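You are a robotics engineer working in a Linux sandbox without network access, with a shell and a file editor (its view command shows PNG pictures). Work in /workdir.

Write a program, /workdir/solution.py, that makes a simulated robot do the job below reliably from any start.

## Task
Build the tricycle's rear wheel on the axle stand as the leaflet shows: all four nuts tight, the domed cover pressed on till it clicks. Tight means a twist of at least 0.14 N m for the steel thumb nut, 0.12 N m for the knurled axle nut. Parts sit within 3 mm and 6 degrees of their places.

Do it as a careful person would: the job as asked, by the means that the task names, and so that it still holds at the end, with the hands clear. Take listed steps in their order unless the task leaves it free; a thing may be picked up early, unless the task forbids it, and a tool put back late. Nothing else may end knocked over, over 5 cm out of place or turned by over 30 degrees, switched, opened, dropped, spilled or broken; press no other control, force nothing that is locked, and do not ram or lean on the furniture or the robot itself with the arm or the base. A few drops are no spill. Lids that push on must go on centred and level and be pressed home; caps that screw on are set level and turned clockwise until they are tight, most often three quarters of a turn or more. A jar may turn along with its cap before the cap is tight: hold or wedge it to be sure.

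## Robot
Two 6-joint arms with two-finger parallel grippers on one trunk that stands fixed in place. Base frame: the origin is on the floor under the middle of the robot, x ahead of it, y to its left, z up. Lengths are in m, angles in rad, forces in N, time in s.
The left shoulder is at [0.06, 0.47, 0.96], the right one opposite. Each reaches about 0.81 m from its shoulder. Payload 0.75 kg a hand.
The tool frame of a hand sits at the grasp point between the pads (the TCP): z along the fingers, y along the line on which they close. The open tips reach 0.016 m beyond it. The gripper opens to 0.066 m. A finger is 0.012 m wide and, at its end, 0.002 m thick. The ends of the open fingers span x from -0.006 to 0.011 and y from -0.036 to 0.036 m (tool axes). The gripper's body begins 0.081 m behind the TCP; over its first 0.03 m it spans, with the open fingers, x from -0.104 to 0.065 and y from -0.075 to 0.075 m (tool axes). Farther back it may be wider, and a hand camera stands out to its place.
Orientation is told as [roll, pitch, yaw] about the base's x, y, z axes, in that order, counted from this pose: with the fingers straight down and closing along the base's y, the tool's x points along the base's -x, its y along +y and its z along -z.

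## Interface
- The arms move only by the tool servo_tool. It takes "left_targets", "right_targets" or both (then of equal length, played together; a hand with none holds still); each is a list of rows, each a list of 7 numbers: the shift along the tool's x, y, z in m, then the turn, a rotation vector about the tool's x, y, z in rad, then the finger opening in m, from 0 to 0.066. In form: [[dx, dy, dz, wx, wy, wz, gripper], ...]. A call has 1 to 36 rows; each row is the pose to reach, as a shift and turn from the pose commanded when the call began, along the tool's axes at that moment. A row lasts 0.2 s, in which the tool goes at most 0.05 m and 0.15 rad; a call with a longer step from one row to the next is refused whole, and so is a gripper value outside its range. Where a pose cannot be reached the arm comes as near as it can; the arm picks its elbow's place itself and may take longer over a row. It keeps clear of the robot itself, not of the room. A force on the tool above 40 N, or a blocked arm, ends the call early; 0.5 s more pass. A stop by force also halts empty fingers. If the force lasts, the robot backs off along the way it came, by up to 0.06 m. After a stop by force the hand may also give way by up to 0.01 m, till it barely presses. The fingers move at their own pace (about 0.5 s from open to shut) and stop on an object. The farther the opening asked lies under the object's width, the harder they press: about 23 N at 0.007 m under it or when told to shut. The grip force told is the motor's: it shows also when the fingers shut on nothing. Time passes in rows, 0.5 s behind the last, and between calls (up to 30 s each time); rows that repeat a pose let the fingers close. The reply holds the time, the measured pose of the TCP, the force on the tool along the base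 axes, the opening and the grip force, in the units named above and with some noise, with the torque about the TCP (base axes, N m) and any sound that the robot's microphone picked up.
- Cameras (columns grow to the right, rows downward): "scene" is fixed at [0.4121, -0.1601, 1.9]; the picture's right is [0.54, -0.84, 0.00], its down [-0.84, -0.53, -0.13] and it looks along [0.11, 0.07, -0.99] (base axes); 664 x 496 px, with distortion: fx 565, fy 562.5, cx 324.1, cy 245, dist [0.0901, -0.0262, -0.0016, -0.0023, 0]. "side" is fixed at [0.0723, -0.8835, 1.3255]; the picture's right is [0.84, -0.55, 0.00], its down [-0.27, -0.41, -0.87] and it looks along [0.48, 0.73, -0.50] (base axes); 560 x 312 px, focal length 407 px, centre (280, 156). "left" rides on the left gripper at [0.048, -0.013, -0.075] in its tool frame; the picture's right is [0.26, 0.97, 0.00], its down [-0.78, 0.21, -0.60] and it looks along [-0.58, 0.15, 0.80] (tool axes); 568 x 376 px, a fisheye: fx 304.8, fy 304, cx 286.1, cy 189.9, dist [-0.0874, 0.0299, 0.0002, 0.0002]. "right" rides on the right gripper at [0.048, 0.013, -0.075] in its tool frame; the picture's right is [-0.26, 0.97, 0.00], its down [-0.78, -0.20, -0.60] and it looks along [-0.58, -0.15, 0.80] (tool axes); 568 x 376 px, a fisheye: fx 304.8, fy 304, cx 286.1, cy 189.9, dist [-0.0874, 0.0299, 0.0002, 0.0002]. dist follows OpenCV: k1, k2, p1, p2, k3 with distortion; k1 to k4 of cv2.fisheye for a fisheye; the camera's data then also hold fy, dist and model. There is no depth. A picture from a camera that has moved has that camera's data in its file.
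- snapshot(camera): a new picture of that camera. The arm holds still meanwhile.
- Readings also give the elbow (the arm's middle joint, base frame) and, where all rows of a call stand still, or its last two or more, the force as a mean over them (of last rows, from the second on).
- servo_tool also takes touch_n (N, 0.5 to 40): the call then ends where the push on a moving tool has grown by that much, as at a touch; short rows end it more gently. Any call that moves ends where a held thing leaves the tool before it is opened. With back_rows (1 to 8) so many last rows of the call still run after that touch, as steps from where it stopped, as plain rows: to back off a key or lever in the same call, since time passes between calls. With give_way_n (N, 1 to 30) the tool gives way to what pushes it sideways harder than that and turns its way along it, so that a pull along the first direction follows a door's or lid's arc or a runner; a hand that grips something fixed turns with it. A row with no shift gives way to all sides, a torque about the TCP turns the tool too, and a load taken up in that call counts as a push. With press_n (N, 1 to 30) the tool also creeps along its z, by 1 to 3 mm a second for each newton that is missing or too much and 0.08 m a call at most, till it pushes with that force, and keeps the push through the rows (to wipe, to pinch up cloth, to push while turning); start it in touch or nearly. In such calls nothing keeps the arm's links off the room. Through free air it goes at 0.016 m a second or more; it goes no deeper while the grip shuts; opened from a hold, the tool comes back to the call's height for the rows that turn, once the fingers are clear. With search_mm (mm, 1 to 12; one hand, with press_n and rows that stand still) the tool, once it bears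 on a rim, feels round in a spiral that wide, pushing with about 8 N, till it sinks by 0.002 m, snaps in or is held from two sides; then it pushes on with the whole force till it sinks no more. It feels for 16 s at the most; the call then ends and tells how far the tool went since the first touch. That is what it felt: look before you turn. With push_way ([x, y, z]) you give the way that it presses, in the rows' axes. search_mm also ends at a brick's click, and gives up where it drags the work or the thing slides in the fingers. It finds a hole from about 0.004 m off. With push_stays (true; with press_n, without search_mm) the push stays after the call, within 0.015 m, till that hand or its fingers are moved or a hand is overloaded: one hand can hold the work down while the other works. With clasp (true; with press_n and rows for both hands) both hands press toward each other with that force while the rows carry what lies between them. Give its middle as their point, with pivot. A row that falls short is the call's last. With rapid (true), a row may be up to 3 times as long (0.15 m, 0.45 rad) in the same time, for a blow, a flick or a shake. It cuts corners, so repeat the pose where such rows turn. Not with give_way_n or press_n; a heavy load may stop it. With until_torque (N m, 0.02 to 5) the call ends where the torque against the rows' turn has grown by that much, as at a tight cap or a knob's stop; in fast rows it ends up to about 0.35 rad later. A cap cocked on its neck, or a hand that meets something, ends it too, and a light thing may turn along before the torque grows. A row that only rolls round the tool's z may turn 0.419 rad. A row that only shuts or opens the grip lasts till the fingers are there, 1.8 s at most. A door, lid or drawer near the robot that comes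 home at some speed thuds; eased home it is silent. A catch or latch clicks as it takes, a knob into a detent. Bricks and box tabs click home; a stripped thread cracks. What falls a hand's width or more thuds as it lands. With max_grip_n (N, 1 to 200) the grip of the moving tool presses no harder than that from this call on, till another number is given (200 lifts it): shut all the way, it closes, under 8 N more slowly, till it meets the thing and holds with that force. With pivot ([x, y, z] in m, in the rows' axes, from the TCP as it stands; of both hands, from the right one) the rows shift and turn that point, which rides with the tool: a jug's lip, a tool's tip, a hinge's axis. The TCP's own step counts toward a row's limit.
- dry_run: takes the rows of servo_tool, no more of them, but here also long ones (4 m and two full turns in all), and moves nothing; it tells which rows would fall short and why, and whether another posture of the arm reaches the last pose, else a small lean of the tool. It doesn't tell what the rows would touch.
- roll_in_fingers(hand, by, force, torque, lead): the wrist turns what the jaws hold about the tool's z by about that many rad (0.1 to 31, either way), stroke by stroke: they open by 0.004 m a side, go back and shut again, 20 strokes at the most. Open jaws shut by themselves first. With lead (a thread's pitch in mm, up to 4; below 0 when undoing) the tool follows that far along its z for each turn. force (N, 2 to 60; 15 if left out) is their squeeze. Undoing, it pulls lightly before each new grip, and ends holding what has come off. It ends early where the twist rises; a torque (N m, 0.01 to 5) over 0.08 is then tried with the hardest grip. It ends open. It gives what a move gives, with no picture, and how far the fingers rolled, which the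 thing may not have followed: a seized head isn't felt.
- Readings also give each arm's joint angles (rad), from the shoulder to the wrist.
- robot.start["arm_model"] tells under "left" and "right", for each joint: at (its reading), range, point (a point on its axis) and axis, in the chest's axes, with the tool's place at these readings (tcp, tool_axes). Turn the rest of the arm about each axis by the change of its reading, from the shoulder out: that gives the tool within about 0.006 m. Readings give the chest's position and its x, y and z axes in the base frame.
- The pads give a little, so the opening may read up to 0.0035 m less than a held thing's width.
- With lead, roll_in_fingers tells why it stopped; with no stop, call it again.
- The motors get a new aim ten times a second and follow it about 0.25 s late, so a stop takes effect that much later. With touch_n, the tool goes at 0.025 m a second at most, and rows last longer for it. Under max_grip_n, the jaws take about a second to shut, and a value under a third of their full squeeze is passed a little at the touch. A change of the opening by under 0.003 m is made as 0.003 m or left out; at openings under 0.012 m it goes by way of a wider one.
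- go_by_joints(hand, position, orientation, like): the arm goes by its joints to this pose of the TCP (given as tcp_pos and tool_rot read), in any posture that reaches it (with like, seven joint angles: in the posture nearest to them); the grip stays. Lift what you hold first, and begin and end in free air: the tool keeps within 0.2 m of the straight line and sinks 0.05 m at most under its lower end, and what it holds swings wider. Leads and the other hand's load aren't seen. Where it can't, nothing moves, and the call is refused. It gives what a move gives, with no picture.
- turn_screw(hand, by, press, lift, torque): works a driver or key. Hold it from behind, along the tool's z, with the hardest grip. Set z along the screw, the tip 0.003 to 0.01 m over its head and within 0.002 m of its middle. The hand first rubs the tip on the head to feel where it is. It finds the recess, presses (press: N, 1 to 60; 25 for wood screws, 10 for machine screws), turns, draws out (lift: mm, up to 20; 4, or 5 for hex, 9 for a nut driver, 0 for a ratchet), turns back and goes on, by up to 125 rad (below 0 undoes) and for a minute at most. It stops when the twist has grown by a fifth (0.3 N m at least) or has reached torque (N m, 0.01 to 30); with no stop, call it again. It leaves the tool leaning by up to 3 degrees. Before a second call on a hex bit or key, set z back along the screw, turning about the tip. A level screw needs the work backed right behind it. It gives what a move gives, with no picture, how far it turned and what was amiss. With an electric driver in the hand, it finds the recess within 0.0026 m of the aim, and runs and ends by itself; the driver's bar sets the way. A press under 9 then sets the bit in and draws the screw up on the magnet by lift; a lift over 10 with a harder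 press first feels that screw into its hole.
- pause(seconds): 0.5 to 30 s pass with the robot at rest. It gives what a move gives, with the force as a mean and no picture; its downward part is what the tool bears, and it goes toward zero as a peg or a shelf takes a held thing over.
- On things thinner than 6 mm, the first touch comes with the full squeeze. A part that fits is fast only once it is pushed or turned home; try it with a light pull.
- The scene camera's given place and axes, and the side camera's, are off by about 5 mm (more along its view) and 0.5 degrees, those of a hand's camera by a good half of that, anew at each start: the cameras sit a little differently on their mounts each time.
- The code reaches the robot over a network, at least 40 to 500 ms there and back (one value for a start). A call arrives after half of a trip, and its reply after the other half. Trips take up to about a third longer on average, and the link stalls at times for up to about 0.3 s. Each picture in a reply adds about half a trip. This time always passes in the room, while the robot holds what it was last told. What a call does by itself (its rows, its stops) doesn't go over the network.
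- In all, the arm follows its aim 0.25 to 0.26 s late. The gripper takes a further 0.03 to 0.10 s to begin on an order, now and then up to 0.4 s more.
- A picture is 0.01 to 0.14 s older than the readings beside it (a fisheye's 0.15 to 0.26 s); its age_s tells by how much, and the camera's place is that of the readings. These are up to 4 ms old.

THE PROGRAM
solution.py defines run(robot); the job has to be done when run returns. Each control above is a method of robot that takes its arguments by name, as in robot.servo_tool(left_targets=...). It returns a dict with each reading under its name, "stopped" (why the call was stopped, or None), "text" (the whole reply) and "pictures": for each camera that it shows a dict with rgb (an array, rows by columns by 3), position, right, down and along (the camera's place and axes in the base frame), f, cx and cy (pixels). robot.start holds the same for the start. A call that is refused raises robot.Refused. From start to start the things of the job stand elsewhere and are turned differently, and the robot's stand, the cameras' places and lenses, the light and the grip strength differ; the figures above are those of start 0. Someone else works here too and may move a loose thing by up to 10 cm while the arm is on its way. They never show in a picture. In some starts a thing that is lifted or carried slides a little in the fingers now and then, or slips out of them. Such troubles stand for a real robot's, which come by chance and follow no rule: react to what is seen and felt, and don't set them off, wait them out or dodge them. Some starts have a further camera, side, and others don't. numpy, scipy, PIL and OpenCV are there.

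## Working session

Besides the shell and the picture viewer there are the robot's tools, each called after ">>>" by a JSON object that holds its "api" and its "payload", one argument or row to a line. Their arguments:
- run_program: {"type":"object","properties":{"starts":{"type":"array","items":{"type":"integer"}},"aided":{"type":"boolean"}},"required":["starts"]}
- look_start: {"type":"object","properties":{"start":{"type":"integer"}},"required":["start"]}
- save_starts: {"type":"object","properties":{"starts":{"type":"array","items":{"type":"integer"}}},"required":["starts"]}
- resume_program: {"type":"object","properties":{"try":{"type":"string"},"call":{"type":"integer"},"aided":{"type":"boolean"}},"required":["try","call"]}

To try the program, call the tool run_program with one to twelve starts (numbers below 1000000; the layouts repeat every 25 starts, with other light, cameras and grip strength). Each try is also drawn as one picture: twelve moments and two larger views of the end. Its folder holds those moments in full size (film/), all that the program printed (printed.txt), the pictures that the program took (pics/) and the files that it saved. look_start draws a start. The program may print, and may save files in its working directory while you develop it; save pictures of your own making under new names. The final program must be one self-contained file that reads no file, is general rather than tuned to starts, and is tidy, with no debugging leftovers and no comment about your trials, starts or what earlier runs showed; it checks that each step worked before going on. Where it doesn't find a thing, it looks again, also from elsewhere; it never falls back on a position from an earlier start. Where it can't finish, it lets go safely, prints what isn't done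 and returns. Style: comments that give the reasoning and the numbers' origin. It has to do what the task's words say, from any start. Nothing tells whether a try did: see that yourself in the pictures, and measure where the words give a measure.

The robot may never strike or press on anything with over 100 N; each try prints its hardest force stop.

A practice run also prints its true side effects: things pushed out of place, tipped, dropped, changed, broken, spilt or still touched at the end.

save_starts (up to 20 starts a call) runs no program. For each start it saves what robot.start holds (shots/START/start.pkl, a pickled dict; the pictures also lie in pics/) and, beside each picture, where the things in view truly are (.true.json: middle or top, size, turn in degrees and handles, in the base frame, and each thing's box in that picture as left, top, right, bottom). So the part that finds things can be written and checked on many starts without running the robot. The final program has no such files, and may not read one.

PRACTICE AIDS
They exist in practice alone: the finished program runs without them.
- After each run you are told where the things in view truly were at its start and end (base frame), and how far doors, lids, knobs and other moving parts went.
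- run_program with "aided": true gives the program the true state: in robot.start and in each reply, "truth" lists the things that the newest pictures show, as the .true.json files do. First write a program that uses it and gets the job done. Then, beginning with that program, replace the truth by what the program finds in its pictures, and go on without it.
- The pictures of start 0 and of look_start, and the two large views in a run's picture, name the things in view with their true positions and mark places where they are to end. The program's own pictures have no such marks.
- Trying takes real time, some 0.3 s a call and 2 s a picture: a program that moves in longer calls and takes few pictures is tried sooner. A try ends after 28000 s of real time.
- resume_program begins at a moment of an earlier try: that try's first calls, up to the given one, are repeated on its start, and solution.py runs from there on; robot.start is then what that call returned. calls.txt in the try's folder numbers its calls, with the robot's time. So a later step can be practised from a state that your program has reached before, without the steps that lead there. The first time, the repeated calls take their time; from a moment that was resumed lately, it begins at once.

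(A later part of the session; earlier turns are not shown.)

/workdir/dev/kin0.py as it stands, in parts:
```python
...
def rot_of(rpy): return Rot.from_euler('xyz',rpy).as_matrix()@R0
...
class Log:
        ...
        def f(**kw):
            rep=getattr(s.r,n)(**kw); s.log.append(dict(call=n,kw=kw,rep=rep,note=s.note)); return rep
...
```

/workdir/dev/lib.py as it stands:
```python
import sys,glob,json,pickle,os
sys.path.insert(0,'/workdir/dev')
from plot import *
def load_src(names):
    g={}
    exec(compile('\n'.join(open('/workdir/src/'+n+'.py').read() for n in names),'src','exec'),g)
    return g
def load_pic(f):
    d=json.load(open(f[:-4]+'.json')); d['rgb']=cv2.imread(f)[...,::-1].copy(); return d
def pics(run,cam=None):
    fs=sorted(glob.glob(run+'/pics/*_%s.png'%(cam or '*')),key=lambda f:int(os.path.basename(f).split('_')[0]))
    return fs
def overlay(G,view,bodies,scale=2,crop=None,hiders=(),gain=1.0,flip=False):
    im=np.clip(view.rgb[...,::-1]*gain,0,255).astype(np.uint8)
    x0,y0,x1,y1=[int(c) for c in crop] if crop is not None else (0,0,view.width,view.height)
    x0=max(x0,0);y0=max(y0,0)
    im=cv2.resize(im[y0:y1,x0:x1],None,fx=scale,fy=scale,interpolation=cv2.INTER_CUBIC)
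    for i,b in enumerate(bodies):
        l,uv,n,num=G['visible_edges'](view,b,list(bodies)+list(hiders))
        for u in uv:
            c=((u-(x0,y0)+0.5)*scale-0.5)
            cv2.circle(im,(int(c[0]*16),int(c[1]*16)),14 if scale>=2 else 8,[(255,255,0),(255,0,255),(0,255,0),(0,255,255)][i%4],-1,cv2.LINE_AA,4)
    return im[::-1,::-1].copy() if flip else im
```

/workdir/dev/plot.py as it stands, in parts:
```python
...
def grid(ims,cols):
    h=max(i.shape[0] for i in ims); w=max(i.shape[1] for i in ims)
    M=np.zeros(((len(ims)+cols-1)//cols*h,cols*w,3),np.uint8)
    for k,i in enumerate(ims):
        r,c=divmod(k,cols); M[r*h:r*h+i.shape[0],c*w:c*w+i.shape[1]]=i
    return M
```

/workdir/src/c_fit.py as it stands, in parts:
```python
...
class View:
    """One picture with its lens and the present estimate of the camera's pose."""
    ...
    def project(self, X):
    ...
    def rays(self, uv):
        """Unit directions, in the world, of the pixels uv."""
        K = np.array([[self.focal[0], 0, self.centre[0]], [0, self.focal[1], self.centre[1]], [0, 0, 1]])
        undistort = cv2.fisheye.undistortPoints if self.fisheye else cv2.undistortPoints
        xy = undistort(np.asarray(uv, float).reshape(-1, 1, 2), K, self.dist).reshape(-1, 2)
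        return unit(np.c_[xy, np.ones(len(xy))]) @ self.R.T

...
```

View /workdir/tmp/p.png

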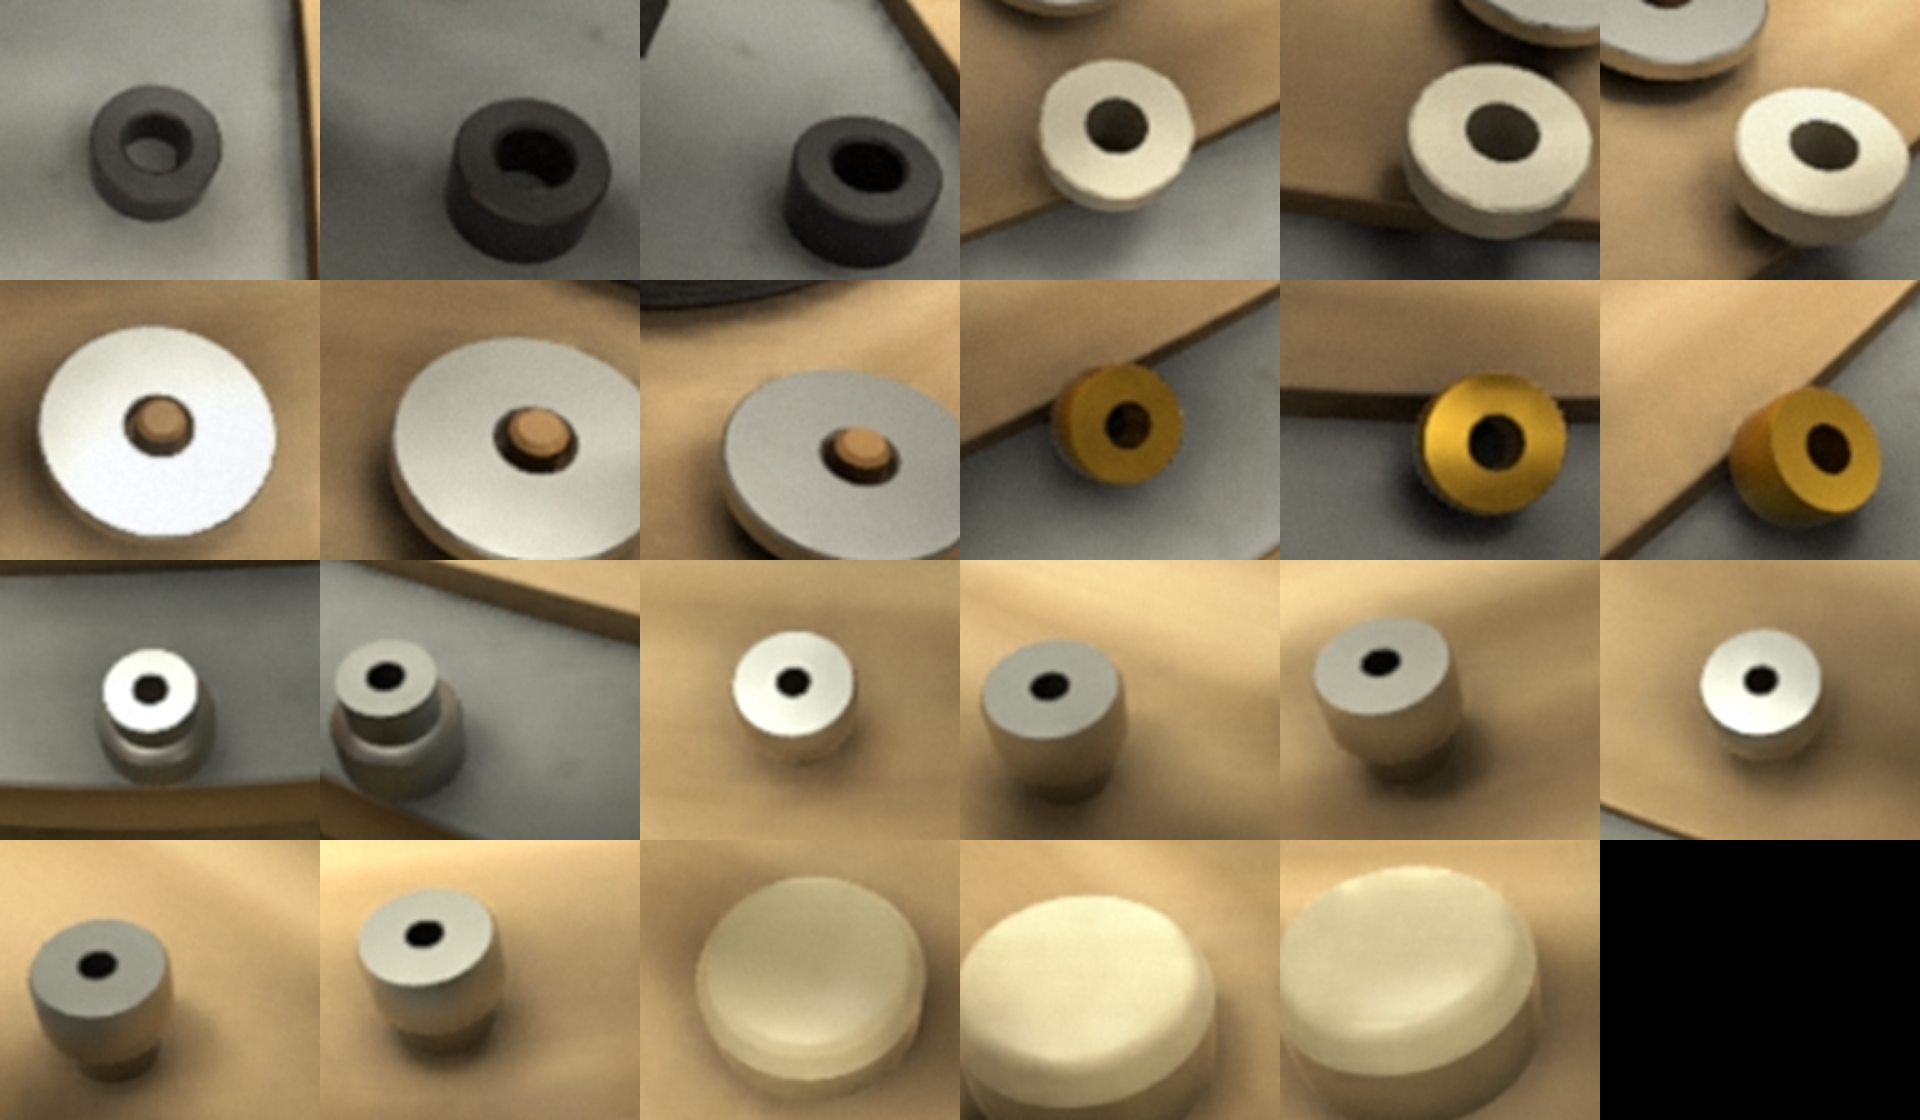

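View /workdir/tmp/p2.png

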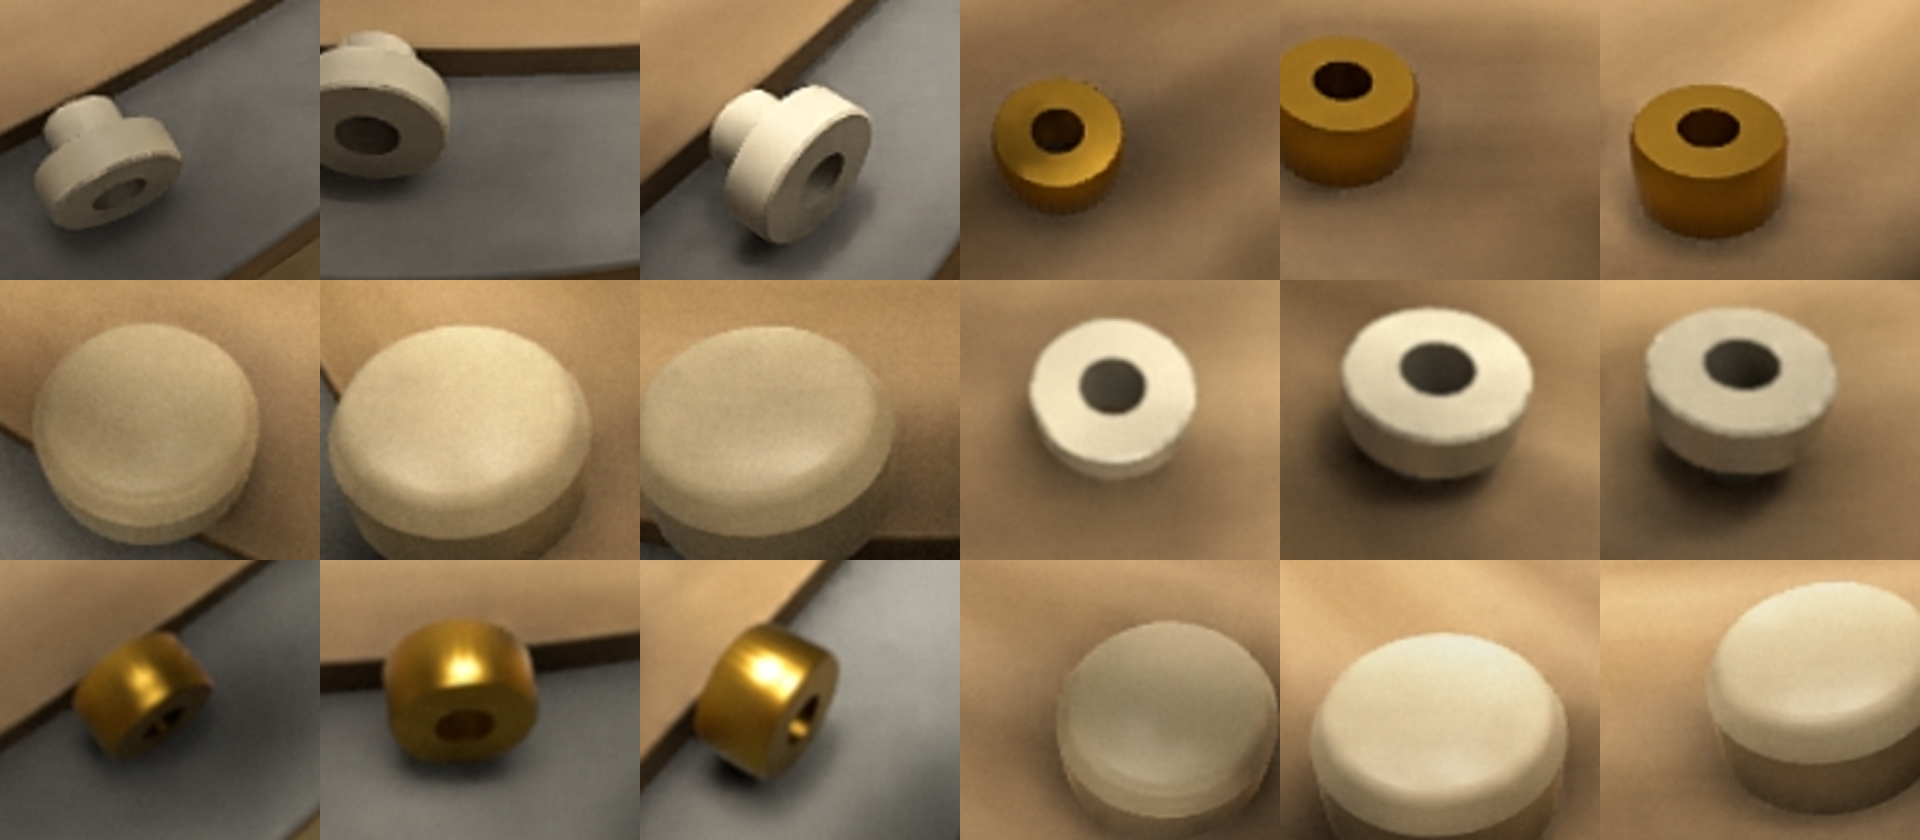

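```bash
cd /workdir; cat > tmp/c2.py <<'E'
import sys; sys.path.insert(0,'dev')
from lib import *
def sel(run,tags):
    D=pickle.load(open(run+'/log.pkl','rb'))
    return [e['rep']['pictures'][e['note']['side']]['rgb'][::-1,::-1,::-1] for e in D['log'] if e['call']=='snapshot' and e['note']['tag'] in tags]
a=sel('runs/006_start1',['studded wheel disc','drilled wheel disc','axle stand']); b=sel('runs/006_start13',['solid tyre'])
print(len(a),len(b))
g=lambda i:(255*(i/255.)**0.6).astype(np.uint8)
cv2.imwrite('tmp/p.png',grid([cv2.resize(i,None,fx=1.6,fy=1.6,interpolation=cv2.INTER_CUBIC) for i in [a[2],a[3],a[6],a[7],a[10],g(b[-1])]],2))
h=sel('runs/006_start13',['hand']); f=sel('runs/006_start13',['fingers'])
cv2.imwrite('tmp/p2.png',grid([g(i) for i in h+f[4:]],3))
E
python3 tmp/c2.py
```

```text
11 4
```

View /workdir/tmp/p.png

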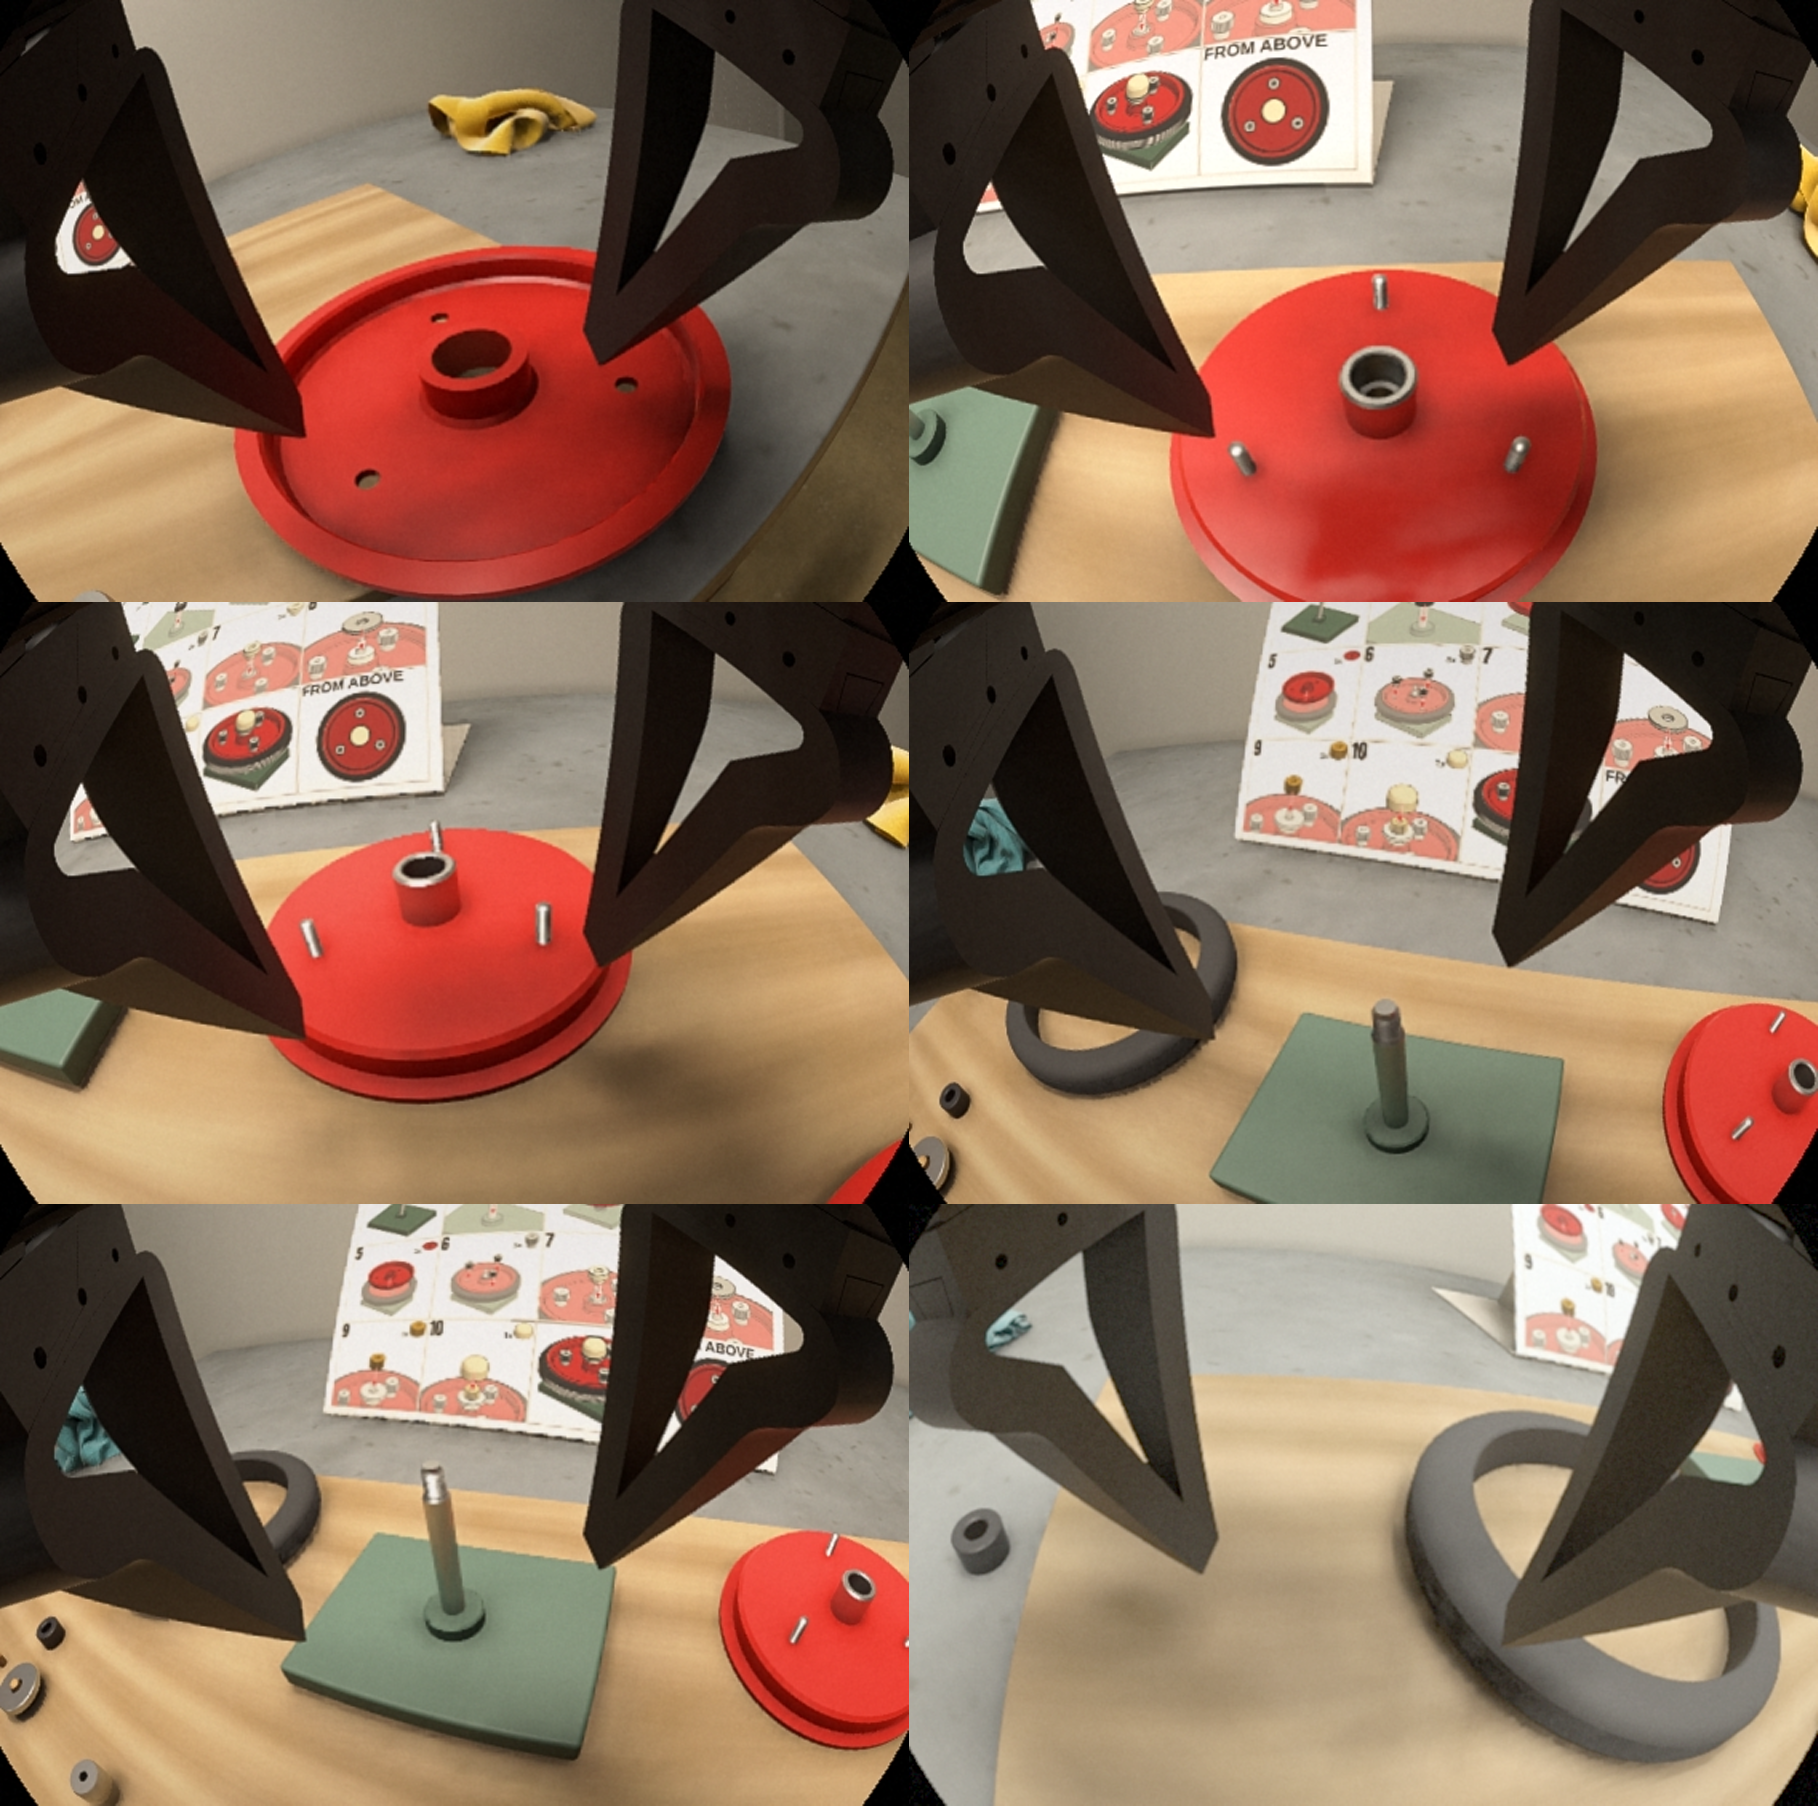

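View /workdir/tmp/p2.png

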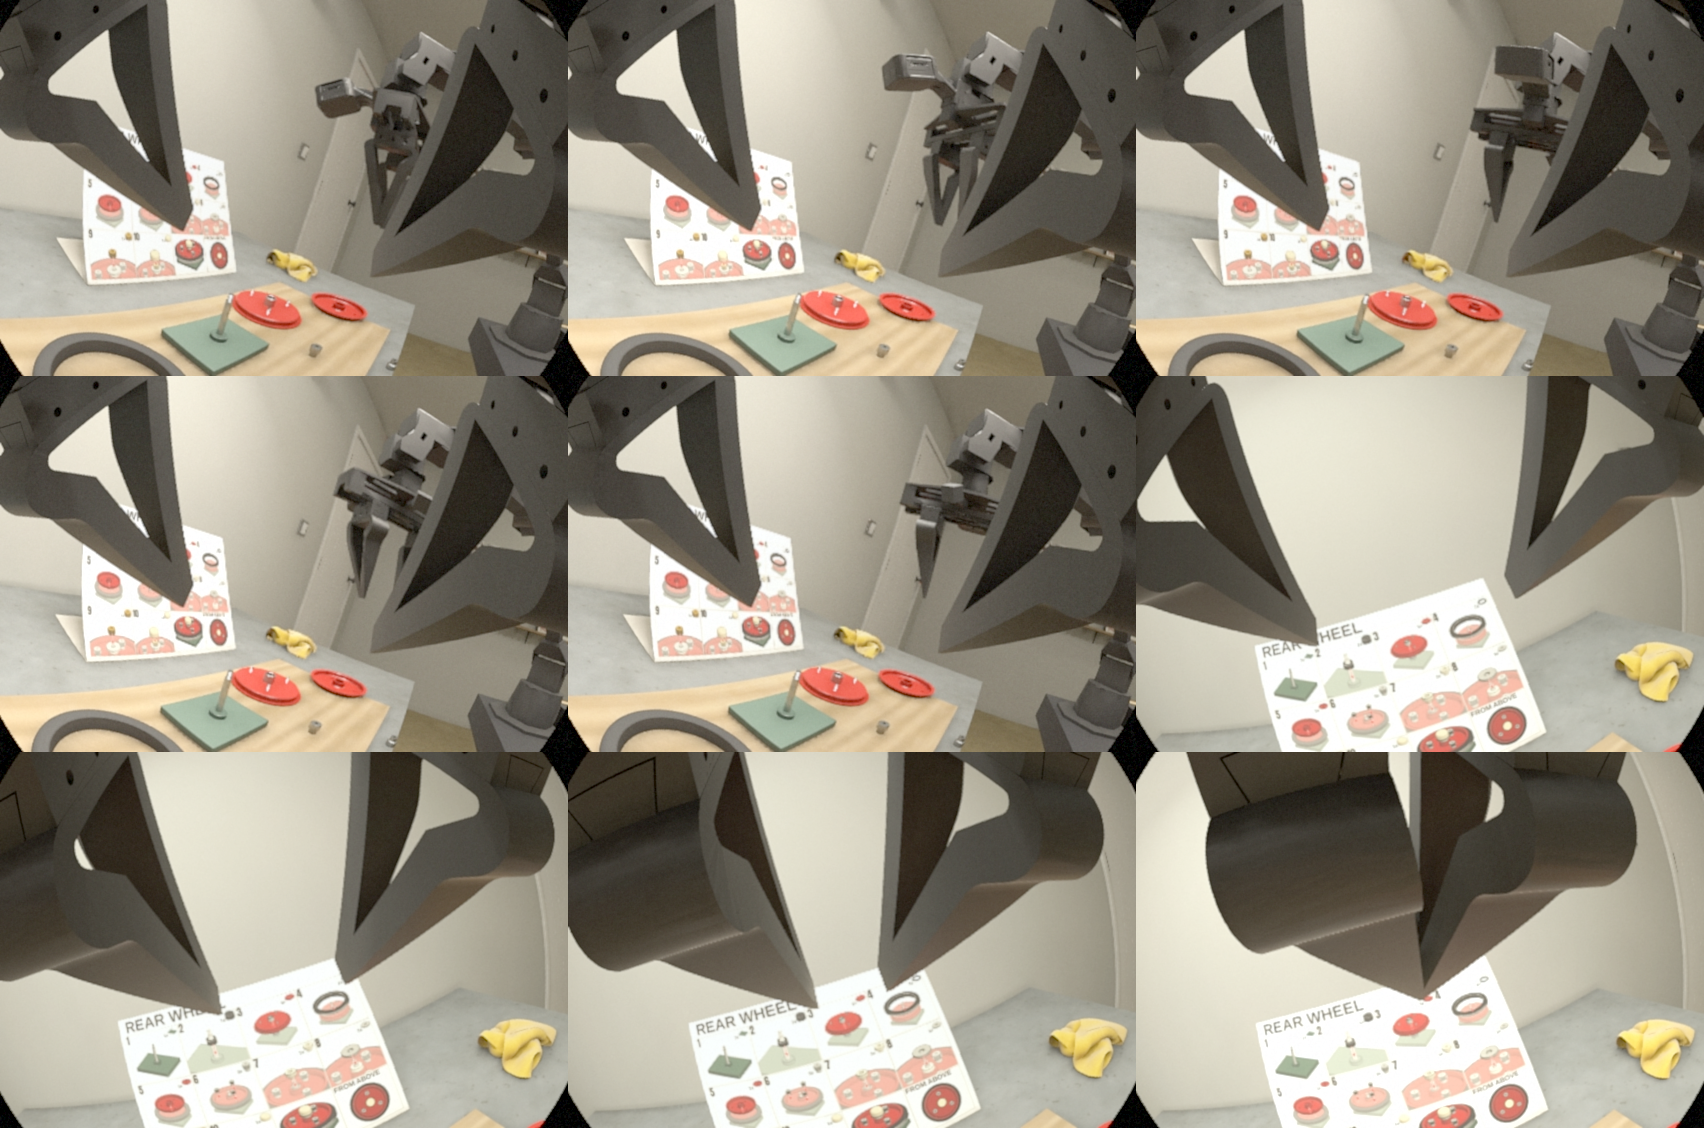

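```bash
cd /workdir; cat > tmp/c3.py <<'E'
import sys; sys.path.insert(0,'dev')
from lib import *
D=pickle.load(open('runs/006_start1/log.pkl','rb'))
E=[e for e in D['log'] if e['call']=='snapshot' and e['note']['tag']=='fingers' and e['note']['side']=='right']
ims=[]
for e in E[:3:2]:
    i=e['rep']['pictures']['right']['rgb'][...,::-1]; print(e['note']['width'])
    i=(255*np.clip(i/160.,0,1)**0.6).astype(np.uint8)[70:]
    i=cv2.resize(i,None,fx=3,fy=3,interpolation=cv2.INTER_CUBIC)
    for x in range(0,568,20):
        for y in range(80,376,20):
            cv2.circle(i,(x*3+1,(y-70)*3+1),2 if x%100 or y%100 else 5,(0,255,0),-1)
        cv2.putText(i,str(x),(x*3-10,14),0,0.45,(255,0,0))
    for y in range(80,376,20): cv2.putText(i,str(y),(0,(y-70)*3),0,0.45,(255,0,0))
    ims.append(i)
cv2.imwrite('tmp/p.png',grid(ims,1))
E
python3 tmp/c3.py
```

```text
0.066
0.022
```

View /workdir/tmp/p.png

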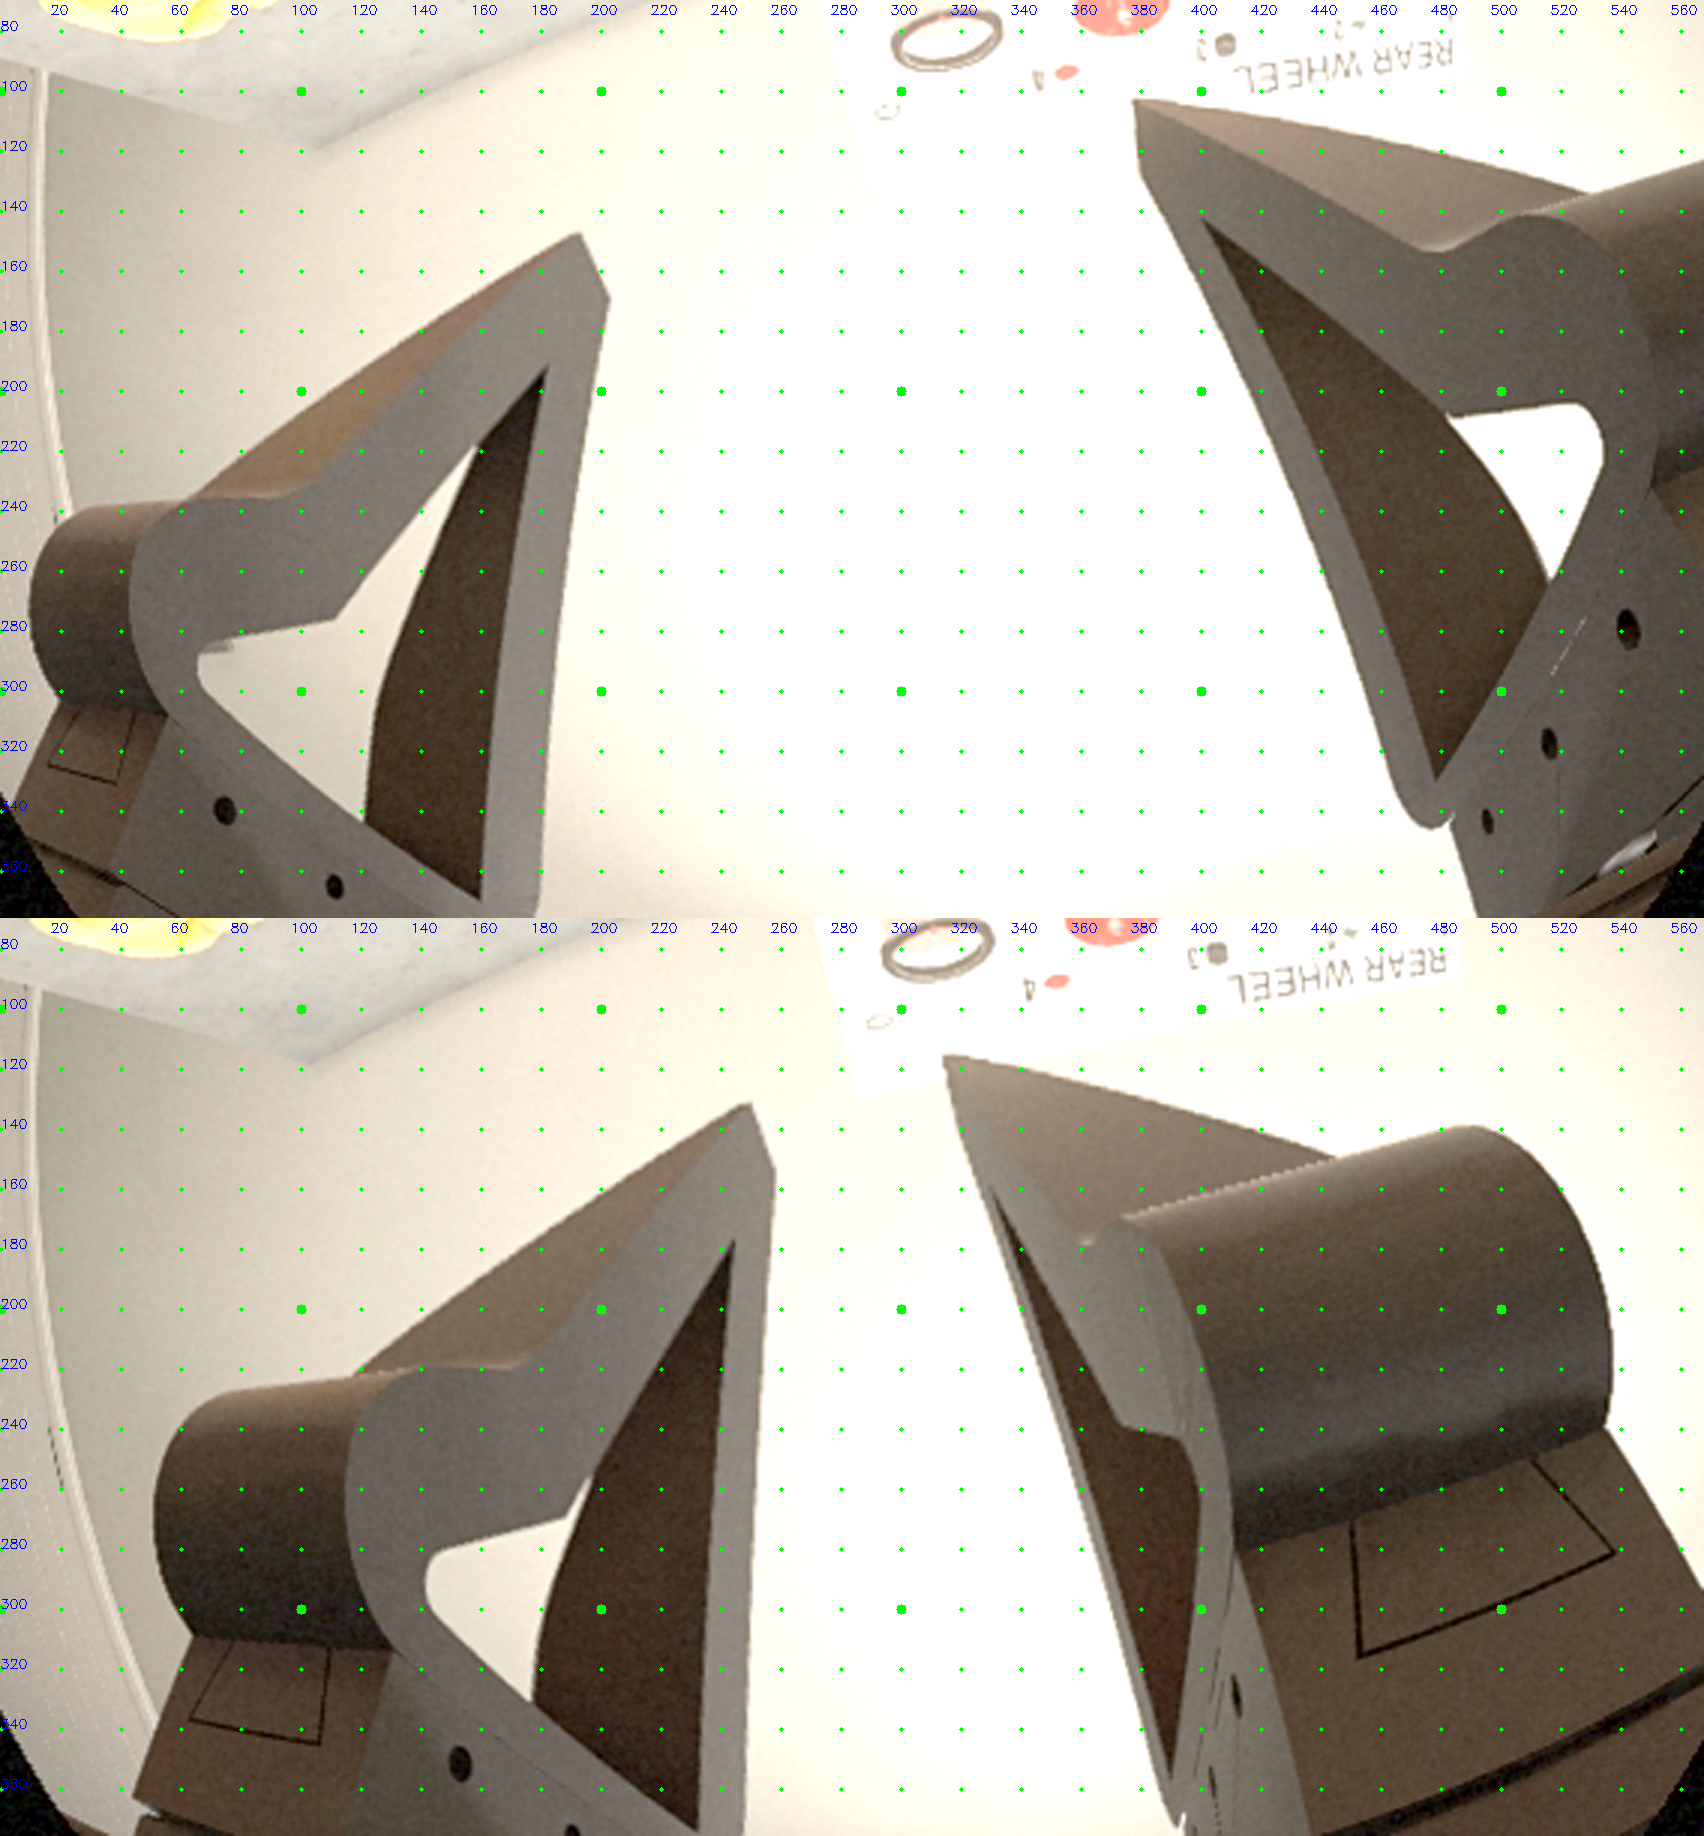

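```bash
cd /workdir; cat > tmp/f1.py <<'E'
import sys; sys.path.insert(0,'dev')
from lib import *
from kin0 import rot_of
from scipy.optimize import least_squares
G=load_src(['a_math','c_fit','b_shapes']); globals().update(G)
np.set_printoptions(precision=2,suppress=True,linewidth=200)
for s in (0,1,5):
    st=pickle.load(open(f'shots/{s}/start.pkl','rb'))
    for side in ('left','right'):
        v=View(st['pictures'][side],side); R=rot_of(st[side+'_tool_rot']); p=np.array(st[side+'_tcp_pos'])
        print(s,side,(v.p-p)@R*1e3,(R.T@v.R).T.ravel()*100,v.focal,v.centre,v.dist*100)
st=pickle.load(open(f'shots/1/start.pkl','rb')); side='right'
v=View(st['pictures'][side],side); R=rot_of(st[side+'_tool_rot']); p=np.array(st[side+'_tcp_pos'])
v.p=(v.p-p)@R; v.R=R.T@v.R
obs={'tip+':[(-33,193,147.5),(33,377.3,102.7),(-11,250,131.4),(11,314,115.4)],
'tip-':[(-33,203,169.5),(33,380.3,128),(-11,258.3,153.7)],
'apex':[(-33,182,192.5),(33,400.4,142),(-11,244.7,176)],
'base':[(-33,160,369),(33,478.4,330),(-11,232,374),(11,390,355.4)],
'knee':[(-33,96.7,235.7),(33,478,153.5),(-11,175,219.4),(11,361.4,179)],
'iknee':[(-33,111,276),(33,484,208.4),(-11,188.7,269.7),(11,373,238)],
'hole':[(-33,74.5,340),(33,542.4,279.4),(-11,153.4,351.4)],
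'bulgeback_in':[(-33,55.5,307.7),(-11,130.3,313.7),(11,411,281)],
'bulgeback_out':[(-33,20.7,305),(-11,64.7,309.3),(11,535,239)],
}
for k,o in obs.items():
    f=lambda x:np.concatenate([v.project(np.array([x[0],x[3]+np.sign(y)*(abs(y)+x[1]),x[2]])*MM)-(a,b) for y,a,b in o])
    r=least_squares(f,[0,0,0,0]); print(k,'x,thick,z,yoff',r.x,'res',np.abs(r.fun).max())
def plane(uv,y):
    d=v.rays(np.array(uv,float)); return (v.p+d*((y*MM-v.p[1])/d[:,1])[:,None])*1e3
import sys
for y in (-33,):
    P=np.array([(580,233),(610,299),(575,560),(545,800),(540,905),(290,497),(200,499),(150,520),(130,600),(145,670),(166,713),(115,880),(400,390)])/3+(0,70)
    print(plane(P,y+float(sys.argv[1]) if len(sys.argv)>1 else y)[:,[0,2]].tolist().__repr__()[:0],plane(P,y)[:,[0,2]].T)
E
python3 tmp/f1.py
```

```text
0 left [ 48.18 -11.85 -74.13] [ 25.59  96.67  -0.1  -77.65  20.5  -59.59 -57.58  15.33  80.31] [304.8 304. ] [285.6 189.4] [-8.74  2.99  0.02  0.02]
0 right [ 47.41  12.59 -74.08] [-25.54  96.68   0.   -77.66 -20.51 -59.56 -57.59 -15.21  80.33] [304.8 304. ] [285.6 189.4] [-8.74  2.99  0.02  0.02]
1 left [ 46.79 -13.11 -73.9 ] [ 25.64  96.66  -0.05 -77.59  20.55 -59.64 -57.64  15.33  80.27] [304.8 304. ] [285.6 189.4] [-8.74  2.99  0.02  0.02]
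1 right [ 49.02  11.81 -74.05] [-25.62  96.66  -0.12 -77.49 -20.61 -59.75 -57.78 -15.22  80.18] [304.8 304. ] [285.6 189.4] [-8.74  2.99  0.02  0.02]
5 left [ 49.11 -13.33 -74.36] [ 25.51  96.69   0.14 -77.58  20.55 -59.66 -57.71  15.11  80.26] [304.8 304. ] [285.6 189.4] [-8.74  2.99  0.02  0.02]
5 right [ 48.57  13.38 -74.17] [-25.61  96.66   0.14 -77.47 -20.44 -59.83 -57.81 -15.44  80.12] [304.8 304. ] [285.6 189.4] [-8.74  2.99  0.02  0.02]
tip+ x,thick,z,yoff [ 9.04  0.11 18.87 -0.07] res 0.42297463520776546
tip- x,thick,z,yoff [-0.36 -0.09 18.44 -0.11] res 0.9159985919763471
apex x,thick,z,yoff [ 3.26  1.62  0.31 -0.16] res 1.1437001730730287
base x,thick,z,yoff [-16.99   7.53 -52.11  -0.4 ] res 1.1124548449976714
knee x,thick,z,yoff [ 20.39   5.4  -36.04   0.12] res 1.4152618847745941
iknee x,thick,z,yoff [ 11.31   5.9  -40.37  -0.08] res 0.5912927815551257
hole x,thick,z,yoff [ 12.73   8.01 -58.9   -0.18] res 0.3363734172363593
bulgeback_in x,thick,z,yoff [ 19.75   8.06 -55.78  -0.37] res 0.3579601165070585
bulgeback_out x,thick,z,yoff [ 18.65  28.15 -55.24  -0.46] res 0.9975326188399549
 [[  8.87  -0.87  -9.47 -13.4  -15.45  23.25  28.97  31.1   29.68  26.83  24.44  23.61  19.34]
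 [ 18.62  18.44 -16.85 -42.68 -52.67 -40.27 -46.34 -50.24 -54.93 -57.49 -58.63 -69.08 -24.28]]
```

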